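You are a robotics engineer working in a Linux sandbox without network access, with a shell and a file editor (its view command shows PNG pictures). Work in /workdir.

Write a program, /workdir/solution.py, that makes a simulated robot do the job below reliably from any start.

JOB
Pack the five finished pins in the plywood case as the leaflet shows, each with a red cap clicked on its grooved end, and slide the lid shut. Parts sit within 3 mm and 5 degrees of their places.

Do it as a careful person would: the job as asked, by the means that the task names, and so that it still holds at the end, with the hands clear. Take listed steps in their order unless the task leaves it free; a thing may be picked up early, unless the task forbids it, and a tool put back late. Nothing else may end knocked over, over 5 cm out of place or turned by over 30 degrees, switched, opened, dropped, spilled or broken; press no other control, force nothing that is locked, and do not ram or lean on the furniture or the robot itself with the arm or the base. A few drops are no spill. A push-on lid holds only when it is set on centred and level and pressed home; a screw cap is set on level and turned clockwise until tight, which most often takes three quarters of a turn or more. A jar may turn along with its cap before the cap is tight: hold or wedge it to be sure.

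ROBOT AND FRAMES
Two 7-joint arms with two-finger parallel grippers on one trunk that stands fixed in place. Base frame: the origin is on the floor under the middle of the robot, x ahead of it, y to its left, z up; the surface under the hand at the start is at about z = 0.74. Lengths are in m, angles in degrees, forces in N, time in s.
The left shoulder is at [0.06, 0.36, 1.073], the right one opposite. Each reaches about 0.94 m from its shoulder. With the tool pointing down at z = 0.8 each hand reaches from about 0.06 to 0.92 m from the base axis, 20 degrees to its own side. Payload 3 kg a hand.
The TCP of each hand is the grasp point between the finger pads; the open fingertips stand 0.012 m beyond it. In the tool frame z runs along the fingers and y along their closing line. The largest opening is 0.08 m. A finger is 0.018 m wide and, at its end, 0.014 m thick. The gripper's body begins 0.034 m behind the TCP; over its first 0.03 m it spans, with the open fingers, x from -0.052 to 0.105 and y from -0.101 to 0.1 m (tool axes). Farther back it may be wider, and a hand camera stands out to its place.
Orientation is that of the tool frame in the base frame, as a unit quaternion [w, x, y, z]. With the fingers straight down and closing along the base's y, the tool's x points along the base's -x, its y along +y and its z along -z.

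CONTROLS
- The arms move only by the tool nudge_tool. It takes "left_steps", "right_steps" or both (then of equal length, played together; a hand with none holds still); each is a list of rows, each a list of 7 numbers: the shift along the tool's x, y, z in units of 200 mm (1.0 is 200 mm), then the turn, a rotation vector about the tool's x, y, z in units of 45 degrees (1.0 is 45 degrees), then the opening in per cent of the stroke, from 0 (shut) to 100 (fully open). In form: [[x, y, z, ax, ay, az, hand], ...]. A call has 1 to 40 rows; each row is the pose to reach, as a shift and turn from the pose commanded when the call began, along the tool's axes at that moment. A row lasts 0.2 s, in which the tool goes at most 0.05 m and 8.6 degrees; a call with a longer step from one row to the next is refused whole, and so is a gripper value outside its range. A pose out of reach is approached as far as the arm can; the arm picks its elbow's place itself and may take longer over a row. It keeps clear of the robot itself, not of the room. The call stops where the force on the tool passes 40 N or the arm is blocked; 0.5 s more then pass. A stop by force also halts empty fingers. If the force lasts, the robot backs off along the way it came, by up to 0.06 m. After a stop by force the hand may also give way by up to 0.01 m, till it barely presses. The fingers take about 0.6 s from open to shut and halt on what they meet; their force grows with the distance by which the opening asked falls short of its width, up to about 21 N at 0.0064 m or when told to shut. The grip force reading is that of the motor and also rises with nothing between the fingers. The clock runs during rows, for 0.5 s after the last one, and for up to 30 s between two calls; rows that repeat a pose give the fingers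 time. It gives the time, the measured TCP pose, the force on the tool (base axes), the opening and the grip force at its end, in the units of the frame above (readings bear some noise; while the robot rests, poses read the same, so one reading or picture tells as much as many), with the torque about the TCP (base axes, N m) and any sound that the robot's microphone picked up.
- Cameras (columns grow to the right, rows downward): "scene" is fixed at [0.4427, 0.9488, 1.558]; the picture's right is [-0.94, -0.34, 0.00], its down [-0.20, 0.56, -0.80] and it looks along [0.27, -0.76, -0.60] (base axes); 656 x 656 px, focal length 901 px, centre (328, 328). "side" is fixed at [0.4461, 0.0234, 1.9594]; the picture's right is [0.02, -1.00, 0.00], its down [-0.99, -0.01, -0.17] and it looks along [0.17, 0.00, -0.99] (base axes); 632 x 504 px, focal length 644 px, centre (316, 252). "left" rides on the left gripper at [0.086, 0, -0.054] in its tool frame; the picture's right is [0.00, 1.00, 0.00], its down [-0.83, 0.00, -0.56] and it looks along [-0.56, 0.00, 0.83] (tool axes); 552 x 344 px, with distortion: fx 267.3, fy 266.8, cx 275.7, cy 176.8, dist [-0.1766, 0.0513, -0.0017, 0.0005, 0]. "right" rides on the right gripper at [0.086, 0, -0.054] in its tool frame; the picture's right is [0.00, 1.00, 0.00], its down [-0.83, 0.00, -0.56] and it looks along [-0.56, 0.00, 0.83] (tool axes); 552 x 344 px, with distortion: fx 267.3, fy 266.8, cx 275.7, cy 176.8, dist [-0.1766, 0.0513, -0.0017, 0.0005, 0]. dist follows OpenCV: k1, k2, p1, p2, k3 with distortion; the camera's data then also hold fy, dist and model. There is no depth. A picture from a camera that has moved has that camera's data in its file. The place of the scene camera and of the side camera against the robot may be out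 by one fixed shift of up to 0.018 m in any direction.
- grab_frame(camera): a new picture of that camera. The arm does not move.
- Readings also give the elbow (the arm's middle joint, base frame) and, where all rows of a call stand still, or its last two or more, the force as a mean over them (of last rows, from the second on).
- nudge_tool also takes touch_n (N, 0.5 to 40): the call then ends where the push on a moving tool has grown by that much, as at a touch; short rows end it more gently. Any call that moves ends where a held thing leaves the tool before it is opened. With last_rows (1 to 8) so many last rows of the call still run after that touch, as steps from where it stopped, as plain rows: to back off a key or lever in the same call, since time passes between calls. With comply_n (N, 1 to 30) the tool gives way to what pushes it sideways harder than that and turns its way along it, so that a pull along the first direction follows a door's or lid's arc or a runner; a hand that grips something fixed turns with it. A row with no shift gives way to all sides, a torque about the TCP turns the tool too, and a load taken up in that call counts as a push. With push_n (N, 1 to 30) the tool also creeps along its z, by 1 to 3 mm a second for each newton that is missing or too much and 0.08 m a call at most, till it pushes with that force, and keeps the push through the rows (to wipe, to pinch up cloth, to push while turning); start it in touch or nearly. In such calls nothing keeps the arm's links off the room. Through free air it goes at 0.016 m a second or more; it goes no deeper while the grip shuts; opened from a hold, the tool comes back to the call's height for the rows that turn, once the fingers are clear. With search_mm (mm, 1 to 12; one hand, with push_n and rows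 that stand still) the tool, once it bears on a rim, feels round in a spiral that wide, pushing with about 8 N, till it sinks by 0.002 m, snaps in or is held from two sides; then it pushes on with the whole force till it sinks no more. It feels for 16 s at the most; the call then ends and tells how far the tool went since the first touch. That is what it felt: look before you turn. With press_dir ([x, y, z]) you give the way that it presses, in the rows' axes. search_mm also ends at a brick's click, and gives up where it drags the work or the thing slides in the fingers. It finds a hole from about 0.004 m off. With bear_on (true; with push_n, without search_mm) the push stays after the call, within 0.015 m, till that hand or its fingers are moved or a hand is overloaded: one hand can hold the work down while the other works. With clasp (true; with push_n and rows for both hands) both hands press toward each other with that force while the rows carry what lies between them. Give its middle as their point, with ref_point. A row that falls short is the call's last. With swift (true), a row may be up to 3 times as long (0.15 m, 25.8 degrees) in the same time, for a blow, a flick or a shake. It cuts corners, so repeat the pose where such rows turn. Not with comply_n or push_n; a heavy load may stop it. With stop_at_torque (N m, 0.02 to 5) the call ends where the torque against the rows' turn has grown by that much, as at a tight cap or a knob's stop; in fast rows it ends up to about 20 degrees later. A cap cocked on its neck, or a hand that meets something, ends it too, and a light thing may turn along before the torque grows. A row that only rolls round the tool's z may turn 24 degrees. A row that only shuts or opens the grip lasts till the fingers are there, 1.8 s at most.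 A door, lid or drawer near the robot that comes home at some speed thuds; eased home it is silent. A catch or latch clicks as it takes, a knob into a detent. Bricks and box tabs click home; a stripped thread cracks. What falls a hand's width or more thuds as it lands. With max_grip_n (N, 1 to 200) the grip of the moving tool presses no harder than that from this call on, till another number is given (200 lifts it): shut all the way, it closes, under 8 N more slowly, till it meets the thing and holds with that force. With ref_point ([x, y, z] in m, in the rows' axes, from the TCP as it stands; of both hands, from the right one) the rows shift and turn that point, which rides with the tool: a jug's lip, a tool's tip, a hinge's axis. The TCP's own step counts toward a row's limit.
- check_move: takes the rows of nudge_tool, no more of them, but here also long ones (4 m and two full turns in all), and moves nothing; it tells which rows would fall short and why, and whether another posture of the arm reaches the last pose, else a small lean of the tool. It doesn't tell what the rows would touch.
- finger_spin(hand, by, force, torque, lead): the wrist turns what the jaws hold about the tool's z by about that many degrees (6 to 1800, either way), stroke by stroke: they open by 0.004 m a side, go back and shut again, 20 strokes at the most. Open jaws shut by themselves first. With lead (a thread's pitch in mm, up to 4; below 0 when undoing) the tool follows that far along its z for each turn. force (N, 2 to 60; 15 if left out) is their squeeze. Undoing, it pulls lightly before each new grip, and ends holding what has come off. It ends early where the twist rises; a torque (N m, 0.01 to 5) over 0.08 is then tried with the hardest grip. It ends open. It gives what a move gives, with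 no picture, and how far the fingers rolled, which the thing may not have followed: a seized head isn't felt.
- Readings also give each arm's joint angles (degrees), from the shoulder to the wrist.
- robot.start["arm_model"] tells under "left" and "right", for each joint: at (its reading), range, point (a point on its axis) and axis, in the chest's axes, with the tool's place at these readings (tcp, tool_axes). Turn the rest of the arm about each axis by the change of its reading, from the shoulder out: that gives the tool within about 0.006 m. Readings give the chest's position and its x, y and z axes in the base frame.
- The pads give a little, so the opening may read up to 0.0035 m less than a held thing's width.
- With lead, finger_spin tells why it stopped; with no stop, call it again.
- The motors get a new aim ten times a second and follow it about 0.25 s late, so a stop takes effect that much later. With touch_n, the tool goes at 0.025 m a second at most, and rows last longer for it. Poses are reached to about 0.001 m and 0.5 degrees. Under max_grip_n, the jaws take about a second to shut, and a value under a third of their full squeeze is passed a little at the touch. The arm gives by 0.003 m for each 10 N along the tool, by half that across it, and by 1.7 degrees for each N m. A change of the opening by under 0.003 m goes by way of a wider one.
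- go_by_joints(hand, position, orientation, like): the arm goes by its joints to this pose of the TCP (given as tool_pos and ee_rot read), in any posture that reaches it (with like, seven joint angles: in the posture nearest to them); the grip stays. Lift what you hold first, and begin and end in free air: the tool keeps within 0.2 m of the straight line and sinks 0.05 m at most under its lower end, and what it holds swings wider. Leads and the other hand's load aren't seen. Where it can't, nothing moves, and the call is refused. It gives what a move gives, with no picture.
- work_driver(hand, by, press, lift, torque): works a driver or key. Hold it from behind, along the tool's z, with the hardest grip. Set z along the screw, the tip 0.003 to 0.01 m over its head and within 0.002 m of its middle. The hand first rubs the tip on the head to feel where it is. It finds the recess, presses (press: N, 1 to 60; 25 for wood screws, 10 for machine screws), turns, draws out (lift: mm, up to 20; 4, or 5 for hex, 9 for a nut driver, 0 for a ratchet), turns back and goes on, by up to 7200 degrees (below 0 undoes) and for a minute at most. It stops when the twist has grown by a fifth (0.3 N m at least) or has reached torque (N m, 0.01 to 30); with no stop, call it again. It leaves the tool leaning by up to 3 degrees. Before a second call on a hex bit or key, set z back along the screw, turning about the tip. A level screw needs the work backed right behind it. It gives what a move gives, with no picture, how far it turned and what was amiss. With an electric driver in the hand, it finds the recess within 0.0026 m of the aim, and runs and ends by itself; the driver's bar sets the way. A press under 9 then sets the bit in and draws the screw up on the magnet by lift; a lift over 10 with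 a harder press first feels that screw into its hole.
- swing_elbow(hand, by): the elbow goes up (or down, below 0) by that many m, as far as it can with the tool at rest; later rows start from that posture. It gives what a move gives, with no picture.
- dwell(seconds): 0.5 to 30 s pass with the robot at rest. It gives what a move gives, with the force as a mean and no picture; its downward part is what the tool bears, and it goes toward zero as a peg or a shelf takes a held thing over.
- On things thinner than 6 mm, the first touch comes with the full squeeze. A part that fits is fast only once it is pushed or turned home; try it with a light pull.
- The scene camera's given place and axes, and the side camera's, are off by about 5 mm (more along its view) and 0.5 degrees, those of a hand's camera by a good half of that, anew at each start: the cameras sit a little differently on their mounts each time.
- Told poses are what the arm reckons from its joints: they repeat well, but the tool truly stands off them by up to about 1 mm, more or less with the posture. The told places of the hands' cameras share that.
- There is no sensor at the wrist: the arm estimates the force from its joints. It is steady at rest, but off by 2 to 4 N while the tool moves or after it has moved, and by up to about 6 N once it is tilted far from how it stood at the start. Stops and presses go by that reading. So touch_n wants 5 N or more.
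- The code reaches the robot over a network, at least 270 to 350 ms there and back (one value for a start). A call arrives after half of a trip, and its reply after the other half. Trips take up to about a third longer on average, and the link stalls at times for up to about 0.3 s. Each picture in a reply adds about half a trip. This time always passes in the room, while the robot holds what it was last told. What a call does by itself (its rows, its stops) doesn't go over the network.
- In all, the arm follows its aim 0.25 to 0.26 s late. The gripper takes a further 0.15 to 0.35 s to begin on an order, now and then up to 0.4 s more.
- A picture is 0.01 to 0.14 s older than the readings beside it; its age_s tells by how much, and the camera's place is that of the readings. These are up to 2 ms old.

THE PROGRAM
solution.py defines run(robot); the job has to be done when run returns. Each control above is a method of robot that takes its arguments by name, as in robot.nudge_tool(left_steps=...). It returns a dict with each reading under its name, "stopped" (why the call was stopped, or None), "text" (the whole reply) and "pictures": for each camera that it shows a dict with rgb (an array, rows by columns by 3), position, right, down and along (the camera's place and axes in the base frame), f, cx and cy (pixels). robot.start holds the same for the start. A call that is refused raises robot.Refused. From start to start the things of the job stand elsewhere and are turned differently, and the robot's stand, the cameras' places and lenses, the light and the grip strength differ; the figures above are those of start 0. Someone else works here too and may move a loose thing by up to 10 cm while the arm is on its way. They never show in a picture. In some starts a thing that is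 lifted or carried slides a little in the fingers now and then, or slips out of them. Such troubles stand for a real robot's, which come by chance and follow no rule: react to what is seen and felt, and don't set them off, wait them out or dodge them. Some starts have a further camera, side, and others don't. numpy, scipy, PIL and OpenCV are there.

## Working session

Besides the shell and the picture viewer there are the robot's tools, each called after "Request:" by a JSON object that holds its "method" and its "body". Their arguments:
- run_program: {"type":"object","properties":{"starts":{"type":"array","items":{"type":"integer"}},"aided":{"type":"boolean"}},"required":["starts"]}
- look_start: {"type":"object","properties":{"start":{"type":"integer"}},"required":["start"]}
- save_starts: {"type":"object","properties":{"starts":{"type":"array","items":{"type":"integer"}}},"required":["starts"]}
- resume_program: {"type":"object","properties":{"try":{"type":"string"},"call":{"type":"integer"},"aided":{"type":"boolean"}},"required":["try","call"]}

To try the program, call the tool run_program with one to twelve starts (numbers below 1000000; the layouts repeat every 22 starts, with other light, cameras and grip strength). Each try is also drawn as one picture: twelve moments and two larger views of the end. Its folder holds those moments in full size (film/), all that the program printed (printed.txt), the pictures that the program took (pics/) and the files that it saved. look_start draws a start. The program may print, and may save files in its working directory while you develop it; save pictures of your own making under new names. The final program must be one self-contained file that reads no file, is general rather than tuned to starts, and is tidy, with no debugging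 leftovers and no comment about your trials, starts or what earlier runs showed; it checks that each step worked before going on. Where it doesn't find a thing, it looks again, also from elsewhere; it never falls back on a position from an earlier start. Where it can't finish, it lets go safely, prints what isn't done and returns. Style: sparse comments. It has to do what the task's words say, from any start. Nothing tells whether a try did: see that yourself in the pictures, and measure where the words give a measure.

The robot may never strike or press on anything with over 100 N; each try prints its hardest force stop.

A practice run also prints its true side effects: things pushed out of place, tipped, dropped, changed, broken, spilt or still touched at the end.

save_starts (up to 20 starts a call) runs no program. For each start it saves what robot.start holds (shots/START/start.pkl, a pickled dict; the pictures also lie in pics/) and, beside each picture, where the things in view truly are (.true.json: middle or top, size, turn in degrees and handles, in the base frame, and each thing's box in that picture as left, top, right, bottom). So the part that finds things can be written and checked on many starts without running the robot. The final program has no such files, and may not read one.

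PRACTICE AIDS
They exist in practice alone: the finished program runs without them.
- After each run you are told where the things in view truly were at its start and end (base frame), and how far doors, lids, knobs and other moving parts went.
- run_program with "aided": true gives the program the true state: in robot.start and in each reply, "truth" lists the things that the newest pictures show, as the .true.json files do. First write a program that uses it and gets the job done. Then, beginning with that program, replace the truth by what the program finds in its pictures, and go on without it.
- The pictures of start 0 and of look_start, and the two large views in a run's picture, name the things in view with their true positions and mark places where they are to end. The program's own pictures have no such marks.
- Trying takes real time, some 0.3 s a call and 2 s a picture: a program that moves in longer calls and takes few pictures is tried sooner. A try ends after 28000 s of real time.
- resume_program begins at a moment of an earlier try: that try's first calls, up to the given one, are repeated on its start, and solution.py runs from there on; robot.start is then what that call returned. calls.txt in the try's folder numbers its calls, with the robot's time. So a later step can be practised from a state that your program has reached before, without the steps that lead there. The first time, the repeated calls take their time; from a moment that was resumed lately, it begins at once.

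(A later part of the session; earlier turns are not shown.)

```bash
cd /workdir; cat tools/tr.sh; W=190 tools/tr.sh runs/038_start107 272 375
```

```text
#!/bin/bash
# tr.sh rundir [from] [to] : compact trace
awk -v a=${2:-0} -v b=${3:-99999} '$1 ~ /^[0-9]+$/ {n=$1} n>=a && n<=b' $1/trace.txt | sed 's/  */ /g; s/<run//g; s/stopped in row/STOP/; s/\[ /[/g; s/-0\. /0 /g; s/\. / /g' | cut -c1-${W:-175}
272 LOOK l hover<pack_pin drift [-2 0.3 0.2]
 fit check_load<hover<pack_pin capped pin [604.3 -69.2 89.7 -122.1 -6.5 -125.7] d [2.1 -0.1 0.3 0.1 1.4 0.2] 0.91 
 fit confirm<hover<pack_pin case [680.2 -59.1 0 0 0 6.4] d [-0.2 0.8 0 0 0 0 ] 0.92 
273 582.4 l pack_pin [689 -57.2 75.9] yaw -173.7 [-1.4 13.4] w 11.0 F [-1 -2.1 -0.2] q 18 70 29 48 -20 77 -136 
274 583.8 l settle<pack_pin [686.7 -58.6 76.2] yaw -173.7 [-1.4 13.4] w 11.0 F [-0.3 -1.6 0.1] q 18 70 29 48 -20 77 -135 
275 586.2 l pack_pin [687.6 -58.3 37.6] yaw -173.7 [-1.4 13.4] w 11.0 F [1 -1.6 1.3] q 19 75 28 45 -20 75 -136 
276 587.7 l set_jaws<let_go<pack_pin [687.4 -58.7 37.3] yaw -173.3 [-1.8 13.4] w 15.0 F [2.1 -1.2 2.2] q 19 74 28 46 -20 75 -136 
277 589.7 l let_go<pack_pin [687.8 -46.2 101 ] yaw -173.3 [-1.8 13.5] w 15.0 F [0.9 -0.7 2.8] q 16 65 30 54 -19 76 -135 
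278 LOOK l check_packed<pack_pin drift [-1.8 0.4 0.6]
 fit confirm<check_packed<pack_pin case [680.4 -59.3 0 0 0 6.4] d [0.1 -0.2 0 0 0 0 ] 0.91 
 fit offset<sits<review capped pin [595.8 -4.7 26.4 -124 -6.7 -124.2] d [0 0.6 -2 -0.2 0.1 0 ] 0.91 
 fit offset<sits<review capped pin [610.8 -132 26.6 -123.8 -6.8 -124.3] d [0.3 0.7 -1.2 -0.1 0.2 0 ] 0.83 
 fit offset<sits<review capped pin [599.6 -36.6 26.2 -123.8 -6.8 -124.2] d [0 0.6 -1.7 -0.1 0.2 0 ] 0.91 
 fit offset<sits<review capped pin [606.7 -100.4 26.5 -123.8 -6.8 -124.3] d [0.3 0.7 -1.8 0 0.2 0 ] 0.86 
 fit offset<sits<review capped pin [603 -68.6 26.5 -124 -6.8 -124.1] d [0.1 0.8 -1.9 -0.1 0 0 ] 0.88 
 SNAP 278 black comb 7
279 595.2 l travel<go<grasp [834.3 276 69.8] yaw -104.3 [-0.3 -0.1] w 32.0 F [0.8 -0.9 2.7] q -1 64 13 58 -13 60 -93 
280 LOOK l confirm<grasp<take drift [-1.4 -0.5 0 ]
 fit confirm<grasp<take black comb [827.7 260.2 0 0 0 -13.8] d [-0.3 -0.5 0 0 0 0.2] 0.91 
281 597.6 l grasp<take<tackle [832 276.8 46.7] yaw -103.8 [0.3 -0.2] w 32.0 F [0.3 -1.2 1.4] q -1 66 12 58 -14 58 -92 
282 599.6 l grasp<take<tackle [831.3 275.7 18.8] yaw -103.8 [-0.2 0 ] w 32.0 F [0 0.2 2.4] q -1 69 12 56 -14 56 -92 
283 601.0 l set_jaws<close_on<grasp [831.3 275.8 18.9] yaw -103.8 [-0.2 0 ] w 11.0 F [-0.1 0.1 1.9] q -1 69 12 56 -14 56 -92 
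284 602.8 l lift<take<tackle [831.6 275.7 59 ] yaw -103.8 [-0.2 0 ] w 0.0 F [1.1 0.5 1 ] q -1 64 13 59 -13 58 -92 
##### Setback: the black comb left the fingers.
285 604.2 l set_jaws<let_go<draw_back [831.6 275.7 58.9] yaw -103.8 [-0.2 0 ] w 10.0 F [0.9 0.1 1.1] q -1 64 13 59 -13 58 -92 
286 605.9 l let_go<draw_back [831.7 276 88.7] yaw -103.8 [-0.2 0 ] w 10.0 F [1.7 -1.1 1.8] q -2 61 13 60 -13 60 -92 
287 607.9 l rise<draw_back [831.7 275.8 225.5] yaw -103.8 [-0.2 0 ] w 10.0 F [0.5 -0.1 2.1] q -2 52 14 56 -12 73 -93 
 SNAP 287 hunt black comb
288 612.3 l travel<go<look_round [771 259.9 259.3] yaw 0.2 [-0.1 0 ] w 79.9 F [1.3 0 2.1] q 8 34 -1 80 0 66 8 
289 LOOK l look_round<hunt<account drift [-0.1 -0.1 -0.1]
290 616.8 l travel<go<look_round [813.2 315.3 260.4] yaw -75.2 [0 0.4] w 79.9 F [0.4 -1.1 2.5] q -3 44 10 64 -8 73 -68 
291 LOOK l look_round<hunt<account drift [-0.8 -0.7 0.1]
292 620.6 l travel<go<look_round [823.8 294.7 260 ] yaw -150.0 [0.1 0 ] w 79.9 F [0.5 -0.2 1.4] q -7 48 22 58 -17 76 -138 
293 LOOK l look_round<hunt<account drift [-2 0.2 0.1]
 fit confirm<look_round<hunt block [741.6 272.2 0 0 0 1.4] d [-0.1 -0.5 0 0 0 -0.2] 0.98 
 fit confirm<look_round<hunt black comb [899.4 196.5 0 0 0 6.7] d [-0.3 0.1 0 0 0 0 ] 0.98 
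 STRAY black comb [827.8 260.1 770 ] found 5s
 fit hunt<account black comb [825.9 261.2 0 0 0 -9.6] d [0 0 0 0 0 -0.] 0.93 
294 632.1 l travel<go<look_round [797.9 262.5 135 ] yaw -0.5 [-0.2 -0.1] w 79.9 F [-0.3 -0.9 2.5] q 9 48 -2 76 2 57 6 
295 LOOK l look_round<hunt<account drift [0 -0.1 -0.1]
296 636.0 l travel<go<look_round [817.6 290.1 135.3] yaw -74.7 [0.4 0 ] w 79.9 F [1.4 -2.2 2.4] q -1 52 10 68 -9 60 -65 
297 LOOK l look_round<hunt<account drift [-1.2 -0.2 0.1]
298 640.2 l travel<go<look_round [844.9 277.1 135.1] yaw -150.0 [-0.1 0.1] w 79.9 F [2.9 -1.7 1.7] q -5 63 21 52 -20 69 -137 
299 LOOK l look_round<hunt<account drift [-1.7 -0.1 -0.1]
 fit confirm<look_round<hunt block [741.5 272.4 0 0 0 1.5] d [-0.1 0.3 0 0 0 0.1] 0.99 
 fit confirm<look_round<hunt black comb [899.8 196.1 0 0 0 6.8] d [0.4 -0.5 0 0 0 0.1] 0.93 
 fit offset<sits<claim black comb [718.2 -55.1 27 0 0 6.4] d [0 0 0 0 0 0.] 0.00 
 STRAY black comb [825.9 261.2 770 ] found 6s
 fit hunt<account black comb [826 261.3 0 0 0 -9.6] d [0 0 0 0 0 0.] 0.95 
 SNAP 299 black comb 7
300 649.8 l travel<go<grasp [830.6 278.2 68.8] yaw -99.9 [-0.2 0 ] w 32.4 F [0.5 -1 1.1] q -2 63 13 60 -14 59 -88 
301 LOOK l confirm<grasp<take drift [-1.3 -0.5 0 ]
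 fit confirm<grasp<take black comb [826 260.6 0 0 0 -9.7] d [0.1 -0.6 0 0 0 -0.1] 0.90 
302 652.0 l grasp<take<tackle [828.7 277.5 46.6] yaw -99.9 [0.2 0.1] w 32.4 F [0.9 -0.5 3.1] q -1 65 13 60 -14 57 -88 
303 654.0 l grasp<take<tackle [829.4 276.8 19.2] yaw -99.4 [0.2 0.1] w 32.4 F [-0.8 -0.3 2.7] q -1 68 12 57 -14 56 -88 
304 655.5 l set_jaws<close_on<grasp [829.4 276.8 19.2] yaw -99.4 [-0.1 0.2] w 11.0 F [-1.1 -0.5 1.5] q -1 68 12 57 -14 56 -88 
305 657.1 l lift<take<tackle [829.3 276.4 59.4] yaw -99.4 [-0.1 0.2] w 11.0 F [1.7 -1.7 1.8] q -2 64 13 60 -14 58 -88 
306 660.5 l travel<go<hover [716.7 -39.4 100.7] yaw -83.7 [0.3 -0.3] w 11.0 F [0.9 -0.4 2.4] q 23 58 13 64 -13 59 -47 
307 LOOK l hover<pack_comb drift [-0.7 -0.7 -0.1]
 fit check_load<hover<pack_comb black comb [717.6 -55 82.7 -0.7 -0.3 6.1] d [1.3 -0.1 -0.7 0 -0.9 0.2] 0.82 
 fit confirm<hover<pack_comb case [680.9 -59.6 0 0 0 6.3] d [0.4 -0.4 0 0 0 -0.1] 0.89 
308 663.2 l lower_comb<pack_comb [717.7 -40.9 91.3] yaw -83.3 [-6.8 -0.9] w 11.0 F [-0.1 -0.7 0.9] q 19 56 16 70 -10 51 -49 
309 664.6 l lower_comb<pack_comb [717.2 -41.4 81.9] yaw -83.7 [-7.3 -0.8] w 11.0 F [-0.3 -1.2 1.7] q 19 57 16 70 -10 50 -50 
310 668.4 l lower_comb<pack_comb [717.3 -34.9 47.4] yaw -83.3 [-6.2 -0.9] w 11.0 F [0.3 -4.2 10.3] q 20 60 15 69 -11 48 -49 
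311 670.3 l set_jaws<let_go<pack_comb [717.3 -34.8 47.5] yaw -83.2 [-6.2 -0.9] w 19.1 F [0.5 -0.9 2.9] q 20 60 15 69 -11 48 -49 
312 672.3 l let_go<pack_comb [715.7 -26.8 102.1] yaw -83.2 [-6.8 -0.9] w 19.1 F [0.5 -0.4 1.2] q 18 54 16 74 -10 50 -50 
313 676.1 l pack_comb [699.1 -57.7 135.5] yaw 6.0 [0.2 0.2] w 19.1 F [0.6 -0.3 2.4] q 34 53 -1 67 1 61 39 
314 LOOK l check_packed<pack_comb drift [0.2 0.2 0.1]
 fit confirm<check_packed<pack_comb case [681 -56.2 0 0 0 7 ] d [0.5 3.4 0 0 0 0.7] 0.91 
 fit offset<sits<review capped pin [595.6 -2 26.5 -123.7 -7.6 -123.6] d [-0.1 -0.2 -2.1 0 -0.1 0 ] 0.93 
 fit offset<sits<review capped pin [612 -129.4 26.5 -123.8 -7.4 -123.7] d [-0.1 0.5 -1.4 -0.1 -0.1 0 ] 0.84 
 fit offset<sits<review capped pin [599.9 -33.7 26.4 -123.8 -7.4 -123.6] d [-0.2 -0.1 -1.7 -0.1 -0.1 0 ] 0.86 
 fit offset<sits<review capped pin [607.7 -97.6 26.6 -123.9 -7.5 -123.5] d [-0.2 0.3 -1.8 -0.1 -0.2 0 ] 0.89 
 fit offset<sits<review capped pin [603.8 -65.6 26.6 -124 -7.4 -123.5] d [-0.1 0.1 -1.7 -0.1 -0.2 0 ] 0.91 
 fit offset<sits<review black comb [718.7 -51.6 27 -0.1 0.1 7 ] d [0 0 0 -0.1 0.1 0 ] 0.89 
 SNAP 314 black comb 8
315 683.8 l travel<go<rake [844.6 183.1 119.5] yaw -152.7 [6.3 -37 ] w 79.6 F [0.1 0.1 2.7] q 10 51 2 83 -53 17 -95 
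316 685.8 l travel<go<rake [863.2 213.5 90.7] yaw -173.1 [4.8 -41.5] w 79.6 F [-0.7 -0.3 2.1] q 8 57 -1 77 -62 10 -107 
317 LOOK l rake<tackle<fetch drift [-1.4 0.3 -0.4]
318 LOOK l confirm<rake<tackle drift [0.1 0 -0.1]
 fit confirm<rake<tackle black comb [898 196.8 0 0 0 6.9] d [-1.8 0.9 0 0 0 0.1] 0.82 
319 689.0 l rake<tackle<fetch [910.9 215 48.2] yaw -173.2 [5.3 -41.7] w 79.6 F [-1.1 0.2 2.5] q 5 73 6 56 -55 16 -120 
320 690.8 l rake<tackle<fetch [908.9 214.2 25 ] yaw -173.1 [4.8 -41.5] w 79.6 F [-0.5 -1 5.8] q 5 76 5 53 -55 15 -120 
321 694.6 l rake<tackle<fetch [842.2 213.4 25.6] yaw -173.2 [3.6 -30.1] w 79.6 F [0.3 -0.8 2.6] q 1 62 11 76 -53 18 -122 
322 697.2 l rake<tackle<fetch [797.5 214.1 95.6] yaw -173.1 [3.7 -30.1] w 79.6 F [0 -1.4 2.2] q 0 47 11 94 -55 17 -118 
323 LOOK l confirm<rake<tackle drift [-1.8 0.6 -0.2]
 fit confirm<rake<tackle black comb [831.5 192.7 0 0 0 7 ] d [-2 -3.9 0 0 0 0.1] 0.96 
324 702.4 l travel<go<grasp [826.3 208.9 69.4] yaw -83.3 [0.5 -3.7] w 21.2 F [1 0.2 2.9] q 3 62 13 63 -16 54 -65 
325 LOOK l confirm<grasp<take drift [-1.2 -0.4 -0.1]
 fit confirm<grasp<take black comb [832.6 192.5 0 0 0 6.8] d [1.1 -0.3 0 0 0 -0.2] 0.94 
326 704.8 l grasp<take<tackle [829.1 208.8 46.8] yaw -83.3 [0.4 -4 ] w 21.2 F [0.3 -0.8 1.9] q 4 64 13 61 -16 52 -65 
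327 706.8 l grasp<take<tackle [830.1 208.5 19.3] yaw -83.3 [0.5 -4.1] w 21.2 F [0.9 -0.5 2.9] q 4 68 12 58 -16 51 -65 
328 708.2 l set_jaws<close_on<grasp [830.1 208.6 19.2] yaw -83.3 [0.4 -4 ] w 11.2 F [0.6 -0.8 2.5] q 4 68 12 58 -16 51 -65 
329 709.8 l lift<take<tackle [830.1 208.7 58.6] yaw -83.3 [0.4 -4 ] w 0.0 F [1.7 0.1 2.6] q 4 63 13 61 -16 53 -65 
##### Setback: the black comb left the fingers.
330 711.2 l set_jaws<let_go<draw_back [830.2 208.7 58.6] yaw -83.3 [0.5 -4.1] w 10.0 F [1.4 -0.3 2.8] q 4 63 13 61 -16 53 -65 
331 712.8 l let_go<draw_back [827.9 208.5 89.4] yaw -83.3 [0.4 -4 ] w 10.0 F [0.8 -1.8 2.6] q 3 60 13 64 -15 54 -65 
332 714.8 l rise<draw_back [827.9 208.1 224.7] yaw -83.3 [0.4 -4 ] w 10.0 F [0.8 -1.2 2.7] q 3 50 15 61 -14 67 -66 
 SNAP 332 hunt black comb
333 718.8 l travel<go<look_round [775.9 192.3 260.1] yaw 0.2 [0.2 0.2] w 79.6 F [0.1 -0.7 1.8] q 11 38 3 73 -2 69 14 
334 LOOK l look_round<hunt<account drift [-0.3 0.3 -0.2]
335 723.1 l travel<go<look_round [817.4 248.4 259.6] yaw -75.0 [-0.2 0 ] w 79.6 F [1.2 -0.6 0.6] q 0 47 14 59 -10 75 -63 
336 LOOK l look_round<hunt<account drift [-1.2 -0.5 0 ]
337 727.2 l travel<go<look_round [812.3 234.5 259.9] yaw -149.9 [0.1 -0.2] w 79.6 F [0.7 -0.8 1.5] q -5 48 25 61 -19 75 -133 
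338 LOOK l look_round<hunt<account drift [-2.1 -0.1 -0.1]
 fit confirm<look_round<hunt block [741.5 272.5 0 0 0 1.5] d [-0.1 0.1 0 0 0 0 ] 0.96 
 STRAY black comb [832.7 192.9 770 ] found 5s
 fit hunt<account black comb [826.2 205.5 6.8 4.8 90.9 -4.7] d [0 0 0 0 0 -0.] 0.83 
339 738.4 l travel<go<look_round [806.1 205.7 135.1] yaw -0.3 [-0.2 0.2] w 79.6 F [0.5 -0.5 3.4] q 12 52 0 68 0 60 11 
340 LOOK l look_round<hunt<account drift [-0.3 0 -0.1]
341 742.3 l travel<go<look_round [826.9 233.3 135.1] yaw -74.8 [0.3 0.2] w 79.6 F [0.9 -1.2 2.5] q 3 57 12 59 -11 65 -61 
342 LOOK l look_round<hunt<account drift [-0.9 -0.5 -0.1]
343 746.5 l travel<go<look_round [832.5 225.3 134.5] yaw -150.1 [-0.1 -0.3] w 79.6 F [1.4 -0.3 1.8] q -3 61 23 56 -22 66 -132 
344 LOOK l look_round<hunt<account drift [-2 -0.1 0 ]
 fit confirm<look_round<hunt block [741 272.1 0 0 0 1.5] d [-0.5 -0.4 0 0 0 0 ] 0.96 
 fit offset<sits<claim black comb [643.2 -60.5 32.4 2.5 0.1 7 ] d [0 0 5.4 2.5 0 0 ] 0.33 
 STRAY black comb [834.6 204.6 770 ] found 5s
 fit hunt<account black comb [826 205.5 6.8 4.7 89.3 -4.6] d [0 0 0 0 0 0.] 0.89 
 SNAP 344 black comb 8
 SNAP 344 tackle black comb
345 755.0 l travel<go<grasp [836 253.5 65 ] yaw -96.0 [-0.4 -4.5] w 26.5 F [0.1 -0.6 1.8] q 0 62 13 63 -15 52 -82 
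346 LOOK l confirm<grasp<take drift [-1.2 -0.7 0 ]
 fit confirm<grasp<take black comb [826 205.7 6.8 4.7 89.3 -4.6] d [0 0.2 0 0 0 0 ] 0.93 
347 757.2 l grasp<take<tackle [837.8 254.1 43 ] yaw -96.1 [-0.4 -4.5] w 26.5 F [0.7 -0.9 0.6] q 0 65 13 61 -15 51 -82 
348 759.2 l grasp<take<tackle [838.8 251.9 14.6] yaw -96.1 [-0.4 -4.5] w 26.5 F [1.5 0.3 4.1] q 0 69 13 58 -15 50 -82 
349 760.5 l set_jaws<close_on<grasp [838.7 251.9 14.8] yaw -96.1 [-0.4 -4.5] w 16.1 F [1.6 -0.5 4 ] q 0 69 13 58 -15 50 -82 
350 762.3 l lift<take<tackle [838.6 252.4 55.2] yaw -96.1 [-0.4 -4.5] w 16.1 F [0 -0.1 1.4] q 0 64 13 61 -15 52 -82 
351 764.5 l travel<go<hand_over [830.8 242.3 243 ] yaw -99.3 [-2 -5.3] w 0.0 F [1 0.6 2.7] q -2 47 17 64 -12 65 -86 STOP 7 (left hand): the held thing left the tool; the commanded pose is no
##### Setback: the black comb left the fingers.
 SNAP 351 hunt black comb
352 768.9 l travel<go<look_round [767.1 194.8 260 ] yaw -0.1 [-0.3 0.3] w 79.7 F [0.1 -0.2 2.1] q 12 36 2 77 -1 68 14 
353 LOOK l look_round<hunt<account drift [-0.2 0.1 0 ]
354 772.8 l travel<go<look_round [808.4 250.3 260.3] yaw -75.0 [0 -0.] w 79.7 F [1 -0.7 2.8] q 1 44 12 64 -9 73 -63 
355 LOOK l look_round<hunt<account drift [-1.1 -0.4 -0.1]
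356 777.0 l travel<go<look_round [814.7 234 260.2] yaw -150.0 [0.2 -0.3] w 79.7 F [-0.3 0.5 1.7] q -4 48 24 60 -18 75 -133 
357 LOOK l look_round<hunt<account drift [-1.6 -0.2 0.1]
 fit confirm<look_round<hunt block [741.5 272.3 0 0 0 1.5] d [0.6 0.2 0 0 0 0.1] 0.96 
 STRAY black comb [823.8 194.7 770 ] found 5s
 fit hunt<account black comb [884.8 262 16.9 17.2 179 -0.4] d [0 0 0 0 0 -0.] 0.85 
358 787.8 l travel<go<look_round [821.4 262.2 134.9] yaw 0.1 [-0.1 0.3] w 79.7 F [0.3 -1.9 3.2] q 8 54 -1 64 1 62 7 
359 LOOK l look_round<hunt<account drift [-0.2 0.5 0.1]
360 792.3 l travel<go<look_round [842.3 290.7 134.5] yaw -75.3 [0.3 0 ] w 79.7 F [0.6 -1.7 1.6] q -1 60 10 55 -10 66 -66 
361 LOOK l look_round<hunt<account drift [-0.9 -0.4 -0.2]
362 796.4 l travel<go<look_round [838.4 281 135.7] yaw -149.9 [-0.1 -0.3] w 79.7 F [0.8 0.1 2 ] q -6 60 22 57 -20 66 -136 
363 LOOK l look_round<hunt<account drift [-1.9 0 0.1]
 fit confirm<look_round<hunt block [741 272 0 0 0 1.4] d [-0.6 -0.3 0 0 0 -0.1] 0.95 
 fit offset<sits<claim black comb [643.3 -60.8 27 0 0 7 ] d [0 0 0 0 0 -0.] 0.00 
 STRAY black comb [884.8 261.9 770 ] found 5s
 fit hunt<account black comb [884.5 262 17.6 17 178.2 -0.2] d [0 0 0 0 0 0.] 0.87 
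 SNAP 363 black comb 8
 SNAP 363 tackle black comb
364 806.2 l travel<go<rake [852.2 261.1 90.3] yaw -190.8 [-5.7 -29.3] w 79.7 F [0.3 0.4 1.5] q -13 57 22 83 -40 17 -160 
365 LOOK l rake<tackle<fetch drift [-1.9 0.7 -0.6]
366 LOOK l confirm<rake<tackle drift [0 -0.1 -0.1]
 fit confirm<rake<tackle black comb [883.7 262 17.6 17 178.2 -0.2] d [0.8 -0.1 0 0 0 0 ] 0.92 
367 810.2 l rake<tackle<fetch [900.1 259.8 48.7] yaw -191.2 [-5.7 -29.5] w 79.7 F [-0.1 0.2 2 ] q -9 72 24 61 -38 23 -167 
368 812.0 l rake<tackle<fetch [898.1 259.1 26.7] yaw -191.2 [-5.7 -29.6] w 79.7 F [-1 0 1.8] q -9 74 23 60 -38 22 -167 
369 815.0 l rake<tackle<fetch [855 259.7 25.7] yaw -190.4 [-5.7 -29.1] w 79.7 F [1.4 0.8 2.2] q -10 65 19 76 -41 14 -158 
370 817.6 l rake<tackle<fetch [809.2 259.4 95.6] yaw -190.4 [-5.7 -29.1] w 79.7 F [0.8 -1.1 1.8] q -13 49 20 95 -43 11 -153 
371 LOOK l confirm<rake<tackle drift [-2 0.6 -0.3]
 fit confirm<rake<tackle black comb [842.8 264.3 17.6 16.3 178.3 -0.2] d [1.3 2 0 0 0 -0.5] 0.93 
 SNAP 371 tackle black comb
372 822.8 l travel<go<grasp [849.2 312.6 70.3] yaw -100.5 [-0.6 -5 ] w 31.9 F [0.8 -1.2 2.2] q -4 63 12 61 -12 52 -92 
373 LOOK l confirm<grasp<take drift [-1.5 -0.5 -0.2]
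 fit confirm<grasp<take black comb [843.5 263.9 17.6 16.2 178.3 -0.2] d [-0.7 -0.3 0 0 0 0 ] 0.81 
374 825.0 l grasp<take<tackle [850.3 313.2 47.3] yaw -100.5 [-1 -4.9] w 31.9 F [0.2 -0.1 1 ] q -4 66 12 59 -12 52 -92 
375 827.1 l grasp<take<tackle [851.1 310.9 20 ] yaw -100.5 [-1 -4.9] w 31.9 F [-1.1 -0.4 2.4] q -3 70 11 56 -12 51 -92 
```

View /workdir/runs/038_start107/film.png

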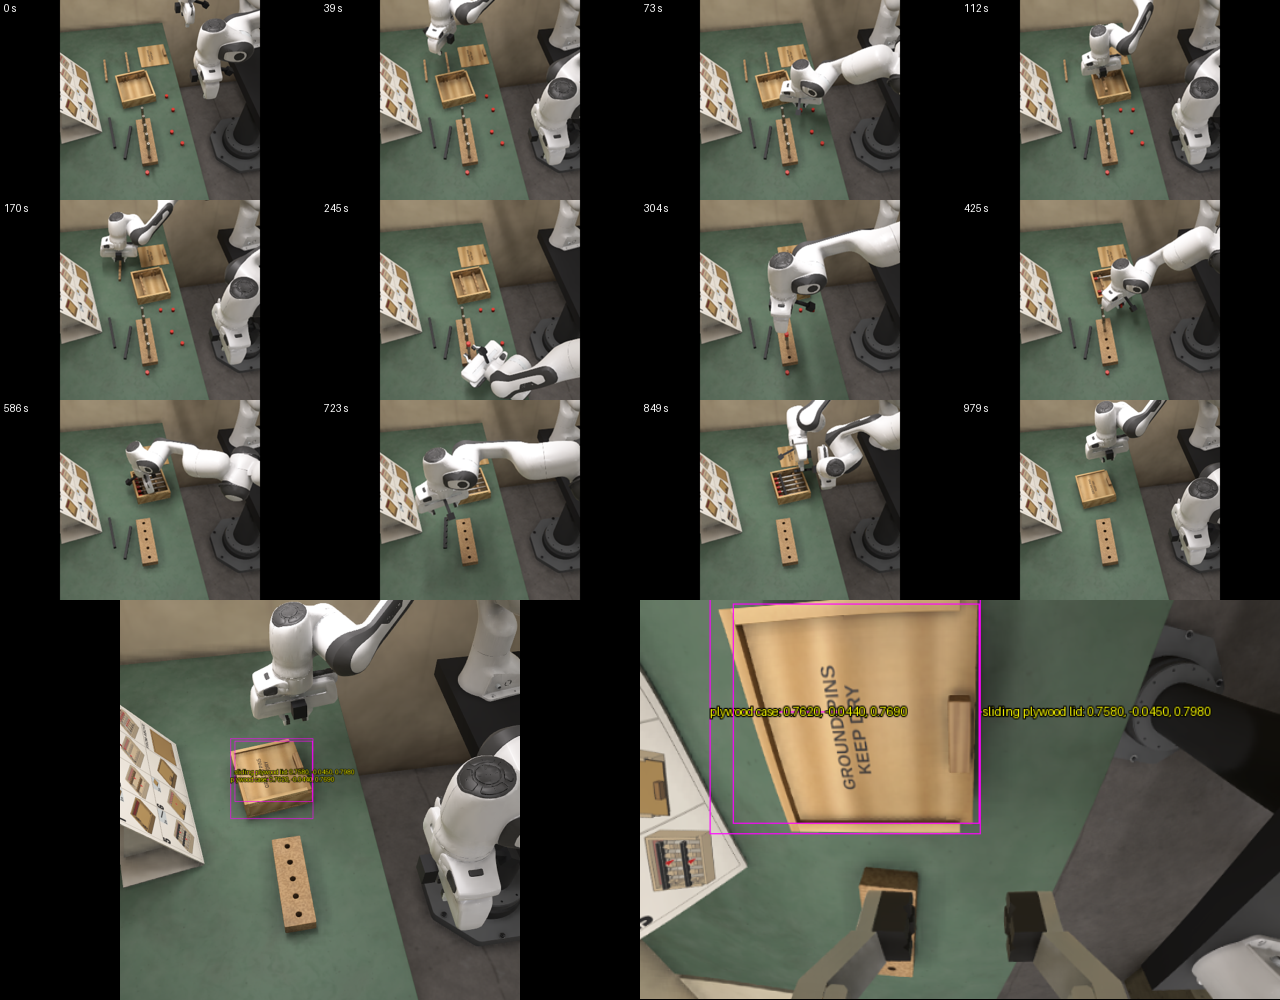

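```bash
cd /workdir; for r in 103 106 107 102; do echo "== $r"; grep -B4 "#####" runs/038_start$r/trace.txt | sed 's/  */ /g' | cut -c1-170; done; W=170 tools/tr.sh runs/038_start107 376 400 | grep -v "offset<sits"
```

```text
== 103
 fit check_load<hover<pack_comb beech comb [716.7 -30.4 83.8 0.5 -0.3 17.7] d [ 0.5 -0.3 -0.3 0. -0.4 -0.1] 0.71 
 fit confirm<hover<pack_comb case [679.9 -41.4 0. -0. -0. 17.5] d [-0.3 0. -0. -0. -0. -0. ] 0.96 
 39 86.2 r lower_comb<pack_comb<run [719.7 -44. 94.6] yaw 107.2 [7.2 2. ] w 11.2 F [ 0.4 0.4 -0.6] q 6 52 24 81 -15 50 -76 
 40 93.2 r lower_comb<pack_comb<run [722.6 -47.9 38. ] yaw 107.4 [-0.3 -0. ] w 0.0 F [-0.6 -0.3 -0.1] q 12 57 18 77 -21 49 -72 stopped in row 31 (right hand): the force o
##### Setback: the beech comb left the fingers.
--
144 327.9 l swing<upright<draw_pin [690.1 100. 289.8] yaw -179.9 [ 0.1 -0.1] w 11.2 F [ 0.6 0.2 -0.7] q -1 28 29 89 -15 66 -149 
145 331.0 l travel<go<hover [ 706.4 -107.4 102.8] yaw -162.8 [-17.2 -5.3] w 11.2 F [-0.2 -1. -0.5] q 16 59 26 72 -15 40 -125 
146 LOOK l hover<pack_pin<run drift [0.9 1. 0.5]
 fit check_load<hover<pack_pin capped pin [ 613.1 -138.9 97.2 121.2 38.2 126.7] d [-17.3 -0.4 -1.2 0.1 -0.4 0. ] 0.79 
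##### Setback: the capped pin has shifted in the fingers.
--
277 614.2 l swing<upright<draw_pin [689.4 100.1 290. ] yaw -179.7 [ 0.2 -0.3] w 11.2 F [-1. 0.9 -1.9] q -1 28 29 89 -15 66 -149 
278 616.8 l travel<go<hover [665.4 -42.7 100.7] yaw -162.6 [-0.1 0.3] w 11.2 F [-1.4 0.4 -0.6] q 16 50 23 81 -21 53 -118 
279 LOOK l hover<pack_pin<run drift [ 0.8 1.5 -0.4]
 fit check_load<hover<pack_pin capped pin [ 559. -77.1 94. -117.6 -17.8 -118.2] d [-30.7 -0.4 -0.4 0.1 0.5 -0. ] 0.93 
##### Setback: the capped pin has shifted in the fingers.
--
350 766.9 r lift<take<tackle [ 588.3 -267.3 60.2] yaw 96.5 [-0.3 0.2] w 15.7 F [ 1.4 -0.1 -1.1] q 8 26 2 129 -2 25 -85 
351 769.9 r travel<go<hover [652.8 -34.9 126.4] yaw 107.7 [ 0. -0.3] w 15.7 F [ 0. 0.2 -0.5] q 23 36 7 98 -6 46 -75 
352 LOOK r hover<shut_lid<run drift [ 0.6 -0.2 0. ]
 fit check_load<hover<shut_lid lid [721.8 -15.2 99. 1. 0.4 17.6] d [ 1.8 -0.1 7.1 -0.7 -1.2 0.1] 0.89 
##### Setback: the lid has shifted in the fingers.
== 106
 97 217.5 l swing<upright<draw_pin [690.2 99.9 290.1] yaw -179.8 [ 0.2 -0.1] w 11.1 F [ 0.1 -1.8 -1.4] q -1 28 29 89 -15 66 -149 
 98 219.9 l travel<go<hover [696.2 19.9 102.6] yaw -192.2 [17.3 -3.7] w 11.1 F [ 1.8 -1.4 -1.6] q 17 53 21 74 -37 66 -142 
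 99 LOOK l hover<pack_pin<run drift [ 1. -1.5 0.7]
 fit check_load<hover<pack_pin capped pin [ 597.8 43.4 99.5 -122.5 32.3 -122.2] d [-20.1 0.8 -1.3 -0.1 -2. 0.3] 0.79 
##### Setback: the capped pin has shifted in the fingers.
--
317 677.1 r grasp<take<tackle [ 572.2 -257. 48.3] yaw 90.5 [ 0.1 -0.1] w 40.0 F [-1.9 1.7 -0.8] q 16 26 -4 132 5 22 -83 
318 679.1 r grasp<take<tackle [ 572.1 -257.3 19.8] yaw 90.5 [0.2 0. ] w 40.0 F [-1.1 2.5 0.8] q 15 31 -3 130 5 19 -83 
319 680.6 r set_jaws<close_on<grasp [ 572. -257.3 19.9] yaw 90.4 [0.2 0. ] w 15.7 F [-0.7 2.6 0.4] q 15 31 -3 130 5 19 -83 
320 682.2 r lift<take<tackle [ 572. -257.7 60.3] yaw 90.5 [0.2 0. ] w 0.0 F [-0.9 1.1 -1.2] q 18 24 -6 132 6 24 -84 
##### Setback: the lid left the fingers.
--
341 737.2 r lift<take<tackle [ 569.9 -257.1 59.6] yaw 90.6 [0.2 0.1] w 15.7 F [-0.4 2.4 -2. ] q 15 24 -3 132 4 23 -82 
342 740.4 r travel<go<hover [678. -9.9 126.1] yaw 79.0 [ 0.2 -0. ] w 15.5 F [-0.7 1.3 0.3] q 31 42 -2 87 2 51 -51 
343 LOOK r hover<shut_lid<run drift [-0.1 -0. 0.1]
 fit check_load<hover<shut_lid lid [747.7 -25. 98.7 0.8 0.5 -11.1] d [ 1.7 0.1 6.5 -0.6 -0.6 0. ] 0.86 
##### Setback: the lid has shifted in the fingers.
== 107
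256 540.9 l swing<upright<draw_pin [690. 99.7 290.3] yaw -179.8 [ 0.1 -0.2] w 11.0 F [-0.5 -0.4 -0.4] q 0 28 28 89 -14 66 -149 
257 543.5 l travel<go<hover [685.1 -59.4 100.5] yaw -174.2 [-0.1 -0. ] w 11.0 F [-0.2 -1. 0.8] q 18 56 23 71 -22 58 -130 
258 LOOK l hover<pack_pin<run drift [-1.7 0.4 -0.2]
 fit check_load<hover<pack_pin capped pin [ 585.9 -70.1 94.5 -124.5 -6.7 -124.1] d [-16. -0. -0.5 0. -0.2 -0.1] 0.89 
##### Setback: the capped pin has shifted in the fingers.
--
281 597.6 l grasp<take<tackle [832. 276.8 46.7] yaw -103.8 [ 0.3 -0.2] w 32.0 F [ 0.3 -1.2 1.4] q -1 66 12 58 -14 58 -92 
282 599.6 l grasp<take<tackle [831.3 275.7 18.8] yaw -103.8 [-0.2 0. ] w 32.0 F [0. 0.2 2.4] q -1 69 12 56 -14 56 -92 
283 601.0 l set_jaws<close_on<grasp [831.3 275.8 18.9] yaw -103.8 [-0.2 0. ] w 11.0 F [-0.1 0.1 1.9] q -1 69 12 56 -14 56 -92 
284 602.8 l lift<take<tackle [831.6 275.7 59. ] yaw -103.8 [-0.2 0. ] w 0.0 F [1.1 0.5 1. ] q -1 64 13 59 -13 58 -92 
##### Setback: the black comb left the fingers.
--
326 704.8 l grasp<take<tackle [829.1 208.8 46.8] yaw -83.3 [ 0.4 -4. ] w 21.2 F [ 0.3 -0.8 1.9] q 4 64 13 61 -16 52 -65 
327 706.8 l grasp<take<tackle [830.1 208.5 19.3] yaw -83.3 [ 0.5 -4.1] w 21.2 F [ 0.9 -0.5 2.9] q 4 68 12 58 -16 51 -65 
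328 708.2 l set_jaws<close_on<grasp [830.1 208.6 19.2] yaw -83.3 [ 0.4 -4. ] w 11.2 F [ 0.6 -0.8 2.5] q 4 68 12 58 -16 51 -65 
329 709.8 l lift<take<tackle [830.1 208.7 58.6] yaw -83.3 [ 0.4 -4. ] w 0.0 F [1.7 0.1 2.6] q 4 63 13 61 -16 53 -65 
##### Setback: the black comb left the fingers.
--
348 759.2 l grasp<take<tackle [838.8 251.9 14.6] yaw -96.1 [-0.4 -4.5] w 26.5 F [1.5 0.3 4.1] q 0 69 13 58 -15 50 -82 
349 760.5 l set_jaws<close_on<grasp [838.7 251.9 14.8] yaw -96.1 [-0.4 -4.5] w 16.1 F [ 1.6 -0.5 4. ] q 0 69 13 58 -15 50 -82 
350 762.3 l lift<take<tackle [838.6 252.4 55.2] yaw -96.1 [-0.4 -4.5] w 16.1 F [ 0. -0.1 1.4] q 0 64 13 61 -15 52 -82 
351 764.5 l travel<go<hand_over [830.8 242.3 243. ] yaw -99.3 [-2. -5.3] w 0.0 F [1. 0.6 2.7] q -2 47 17 64 -12 65 -86 stopped in row 7 (left hand): the held thing left t
##### Setback: the black comb left the fingers.
== 102
115 279.0 l swing<upright<draw_pin [690.4 99.9 289.7] yaw -179.9 [ 0.1 -0.2] w 10.8 F [-1.7 -0.5 -2.5] q -1 28 29 89 -15 66 -149 
116 281.8 l travel<go<hover [726. 49. 102.8] yaw -203.9 [16.2 -7.1] w 10.8 F [-1.6 -0.1 -1.4] q 14 53 21 75 -40 62 -155 
117 LOOK l hover<pack_pin<run drift [-0.8 -0.1 0.5]
 fit check_load<hover<pack_pin capped pin [625.9 95.9 94.3 116. -44.2 124.1] d [-27.7 0.6 1.2 -0.1 0.3 0.1] 0.85 
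##### Setback: the capped pin has shifted in the fingers.
376 828.7 l set_jaws<close_on<grasp [851 310.8 19.6] yaw -100.5 [-1 -4.9] w 11.0 F [-0.5 -0.5 2.5] q -3 70 11 56 -13 51 -92 
377 830.5 l lift<take<tackle [851.1 310.9 59.6] yaw -100.5 [-1 -4.9] w 11.0 F [0.8 -0.8 1.8] q -4 65 12 59 -12 53 -92 
378 836.1 l travel<go<hand_over [532.1 1 190.7] yaw -0.2 [-44.9 0.3] w 11.0 F [-0.3 -1.3 0.1] q -1 18 34 127 67 31 -27 
379 841.5 r travel<hand_over<fetch [608.8 -114.2 284.6] yaw 152.5 [38.5 -2.2] w 41.0 F [-2.3 -0.1 0.4] q 23 8 -7 120 52 50 -170 
380 843.9 r travel<hand_over<fetch [628.3 -51 228.8] yaw 180.1 [44.8 -0.1] w 41.0 F [-2.1 -0.4 -0.1] q 22 20 -1 113 62 48 -204 
381 LOOK r hand_over<fetch<pack_comb drift [0.2 0.7 -0.2]
 fit hand_over<fetch<pack_comb black comb [579.2 -0.7 189 101.2 -100.7 41.7] d [-0.1 0.9 0.1 0.4 0 -0.4] 0.78 
382 845.8 r hand_over<fetch<pack_comb [627.2 -29.7 209.2] yaw 180.6 [45.2 0.6] w 41.0 F [-1.4 0.5 0.8] q 25 23 -2 111 65 47 -205 
383 847.8 r hand_over<fetch<pack_comb [626.9 -11.7 190.2] yaw 180.7 [45.2 0.5] w 41.0 F [-2.2 0 0.8] q 26 26 -1 110 67 45 -206 
384 849.4 r set_jaws<close_on<hand_over [627 -11.5 190.2] yaw 180.7 [45.2 0.5] w 16.1 F [-1.9 0.2 1 ] q 26 26 -1 110 67 45 -206 
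385 850.8 l set_jaws<let_go<hand_over [532 1.1 190.6] yaw 0.2 [-44.9 -0.1] w 35.0 F [-1.1 -0.1 -0.9] q -1 18 34 127 67 30 -27 
386 852.8 l let_go<hand_over<fetch [532.2 43 233.3] yaw 0.2 [-44.9 -0.1] w 35.0 F [-0.2 -1 -0.7] q -5 8 32 131 65 39 -25 
387 856.9 l travel<park<hand_over [501.4 479.9 311.1] yaw 0.1 [0 -0.1] w 35.0 F [0.4 -0.9 3.3] q -28 -14 12 137 4 57 -18 
388 863.2 r travel<go<hand_over [546.1 -1.1 241.1] yaw 25.5 [44.7 -0.1] w 16.1 F [-1.2 0.7 0.6] q 34 11 -4 125 69 41 -48 
389 865.4 r travel<go<hand_over [531.6 0.6 201.7] yaw 0.6 [45 0.2] w 16.1 F [-1.4 -0.3 0.6] q 38 14 -7 126 76 40 -30 
390 871.0 l travel<hand_over<fetch [607.8 112.9 284.1] yaw -154.1 [-38.2 -0.9] w 36.4 F [-0.1 -0.3 0.7] q -1 9 18 120 47 49 -168 
391 873.2 l travel<hand_over<fetch [628.5 52.4 241.7] yaw -180.2 [-45.3 0.1] w 36.4 F [0.7 -0.6 -0.4] q -4 20 27 114 53 43 -198 
392 LOOK l hand_over<fetch<pack_comb drift [-2 0.2 0.3]
 fit hand_over<fetch<pack_comb black comb [578 1.7 190 -35.4 -35.3 -84.3] d [-1 -1.6 0.6 -0.4 -0.3 0.3] 0.79 
393 875.2 l hand_over<fetch<pack_comb [629.2 34.7 222.4] yaw -180.0 [-45.2 0.6] w 36.4 F [0.8 -0.5 0.3] q -2 24 27 113 52 40 -198 
394 877.2 l hand_over<fetch<pack_comb [626.1 14 203.3] yaw -179.5 [-45.2 0.2] w 36.4 F [0.6 -0.1 -1.1] q 0 27 28 112 53 37 -198 
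395 878.9 l set_jaws<close_on<hand_over [626.3 14.3 203.4] yaw -179.6 [-45.2 0.2] w 11.0 F [0.3 -0.1 -1.1] q 0 27 28 112 53 37 -198 
396 880.2 r set_jaws<let_go<hand_over [531.3 0.7 201.7] yaw 0.1 [45 -0.2] w 40.1 F [-1.3 -1.1 0.5] q 38 14 -7 126 76 40 -30 
397 882.3 r let_go<hand_over<fetch [531.5 -41.8 244.2] yaw 0.1 [45 -0.2] w 40.1 F [-1.5 0.5 0.1] q 36 6 -9 130 69 44 -26 
398 886.1 r travel<park<hand_over [501.2 -480.1 309.5] yaw 0.0 [0.3 0 ] w 40.1 F [-0.3 -1 0.6] q 6 -15 -21 137 -6 57 -10 
399 890.6 l travel<go<put_down [619.8 197.6 38.6] yaw -90.1 [0.1 0.1] w 11.0 F [-0.2 -1.7 3.4] q 28 35 -11 118 13 28 -83 
400 892.6 l put_down<fetch<pack_comb [619.8 198.1 19.1] yaw -90.0 [-0.2 0.1] w 11.0 F [0.3 -0.8 5.3] q 27 37 -10 117 14 26 -83 
```

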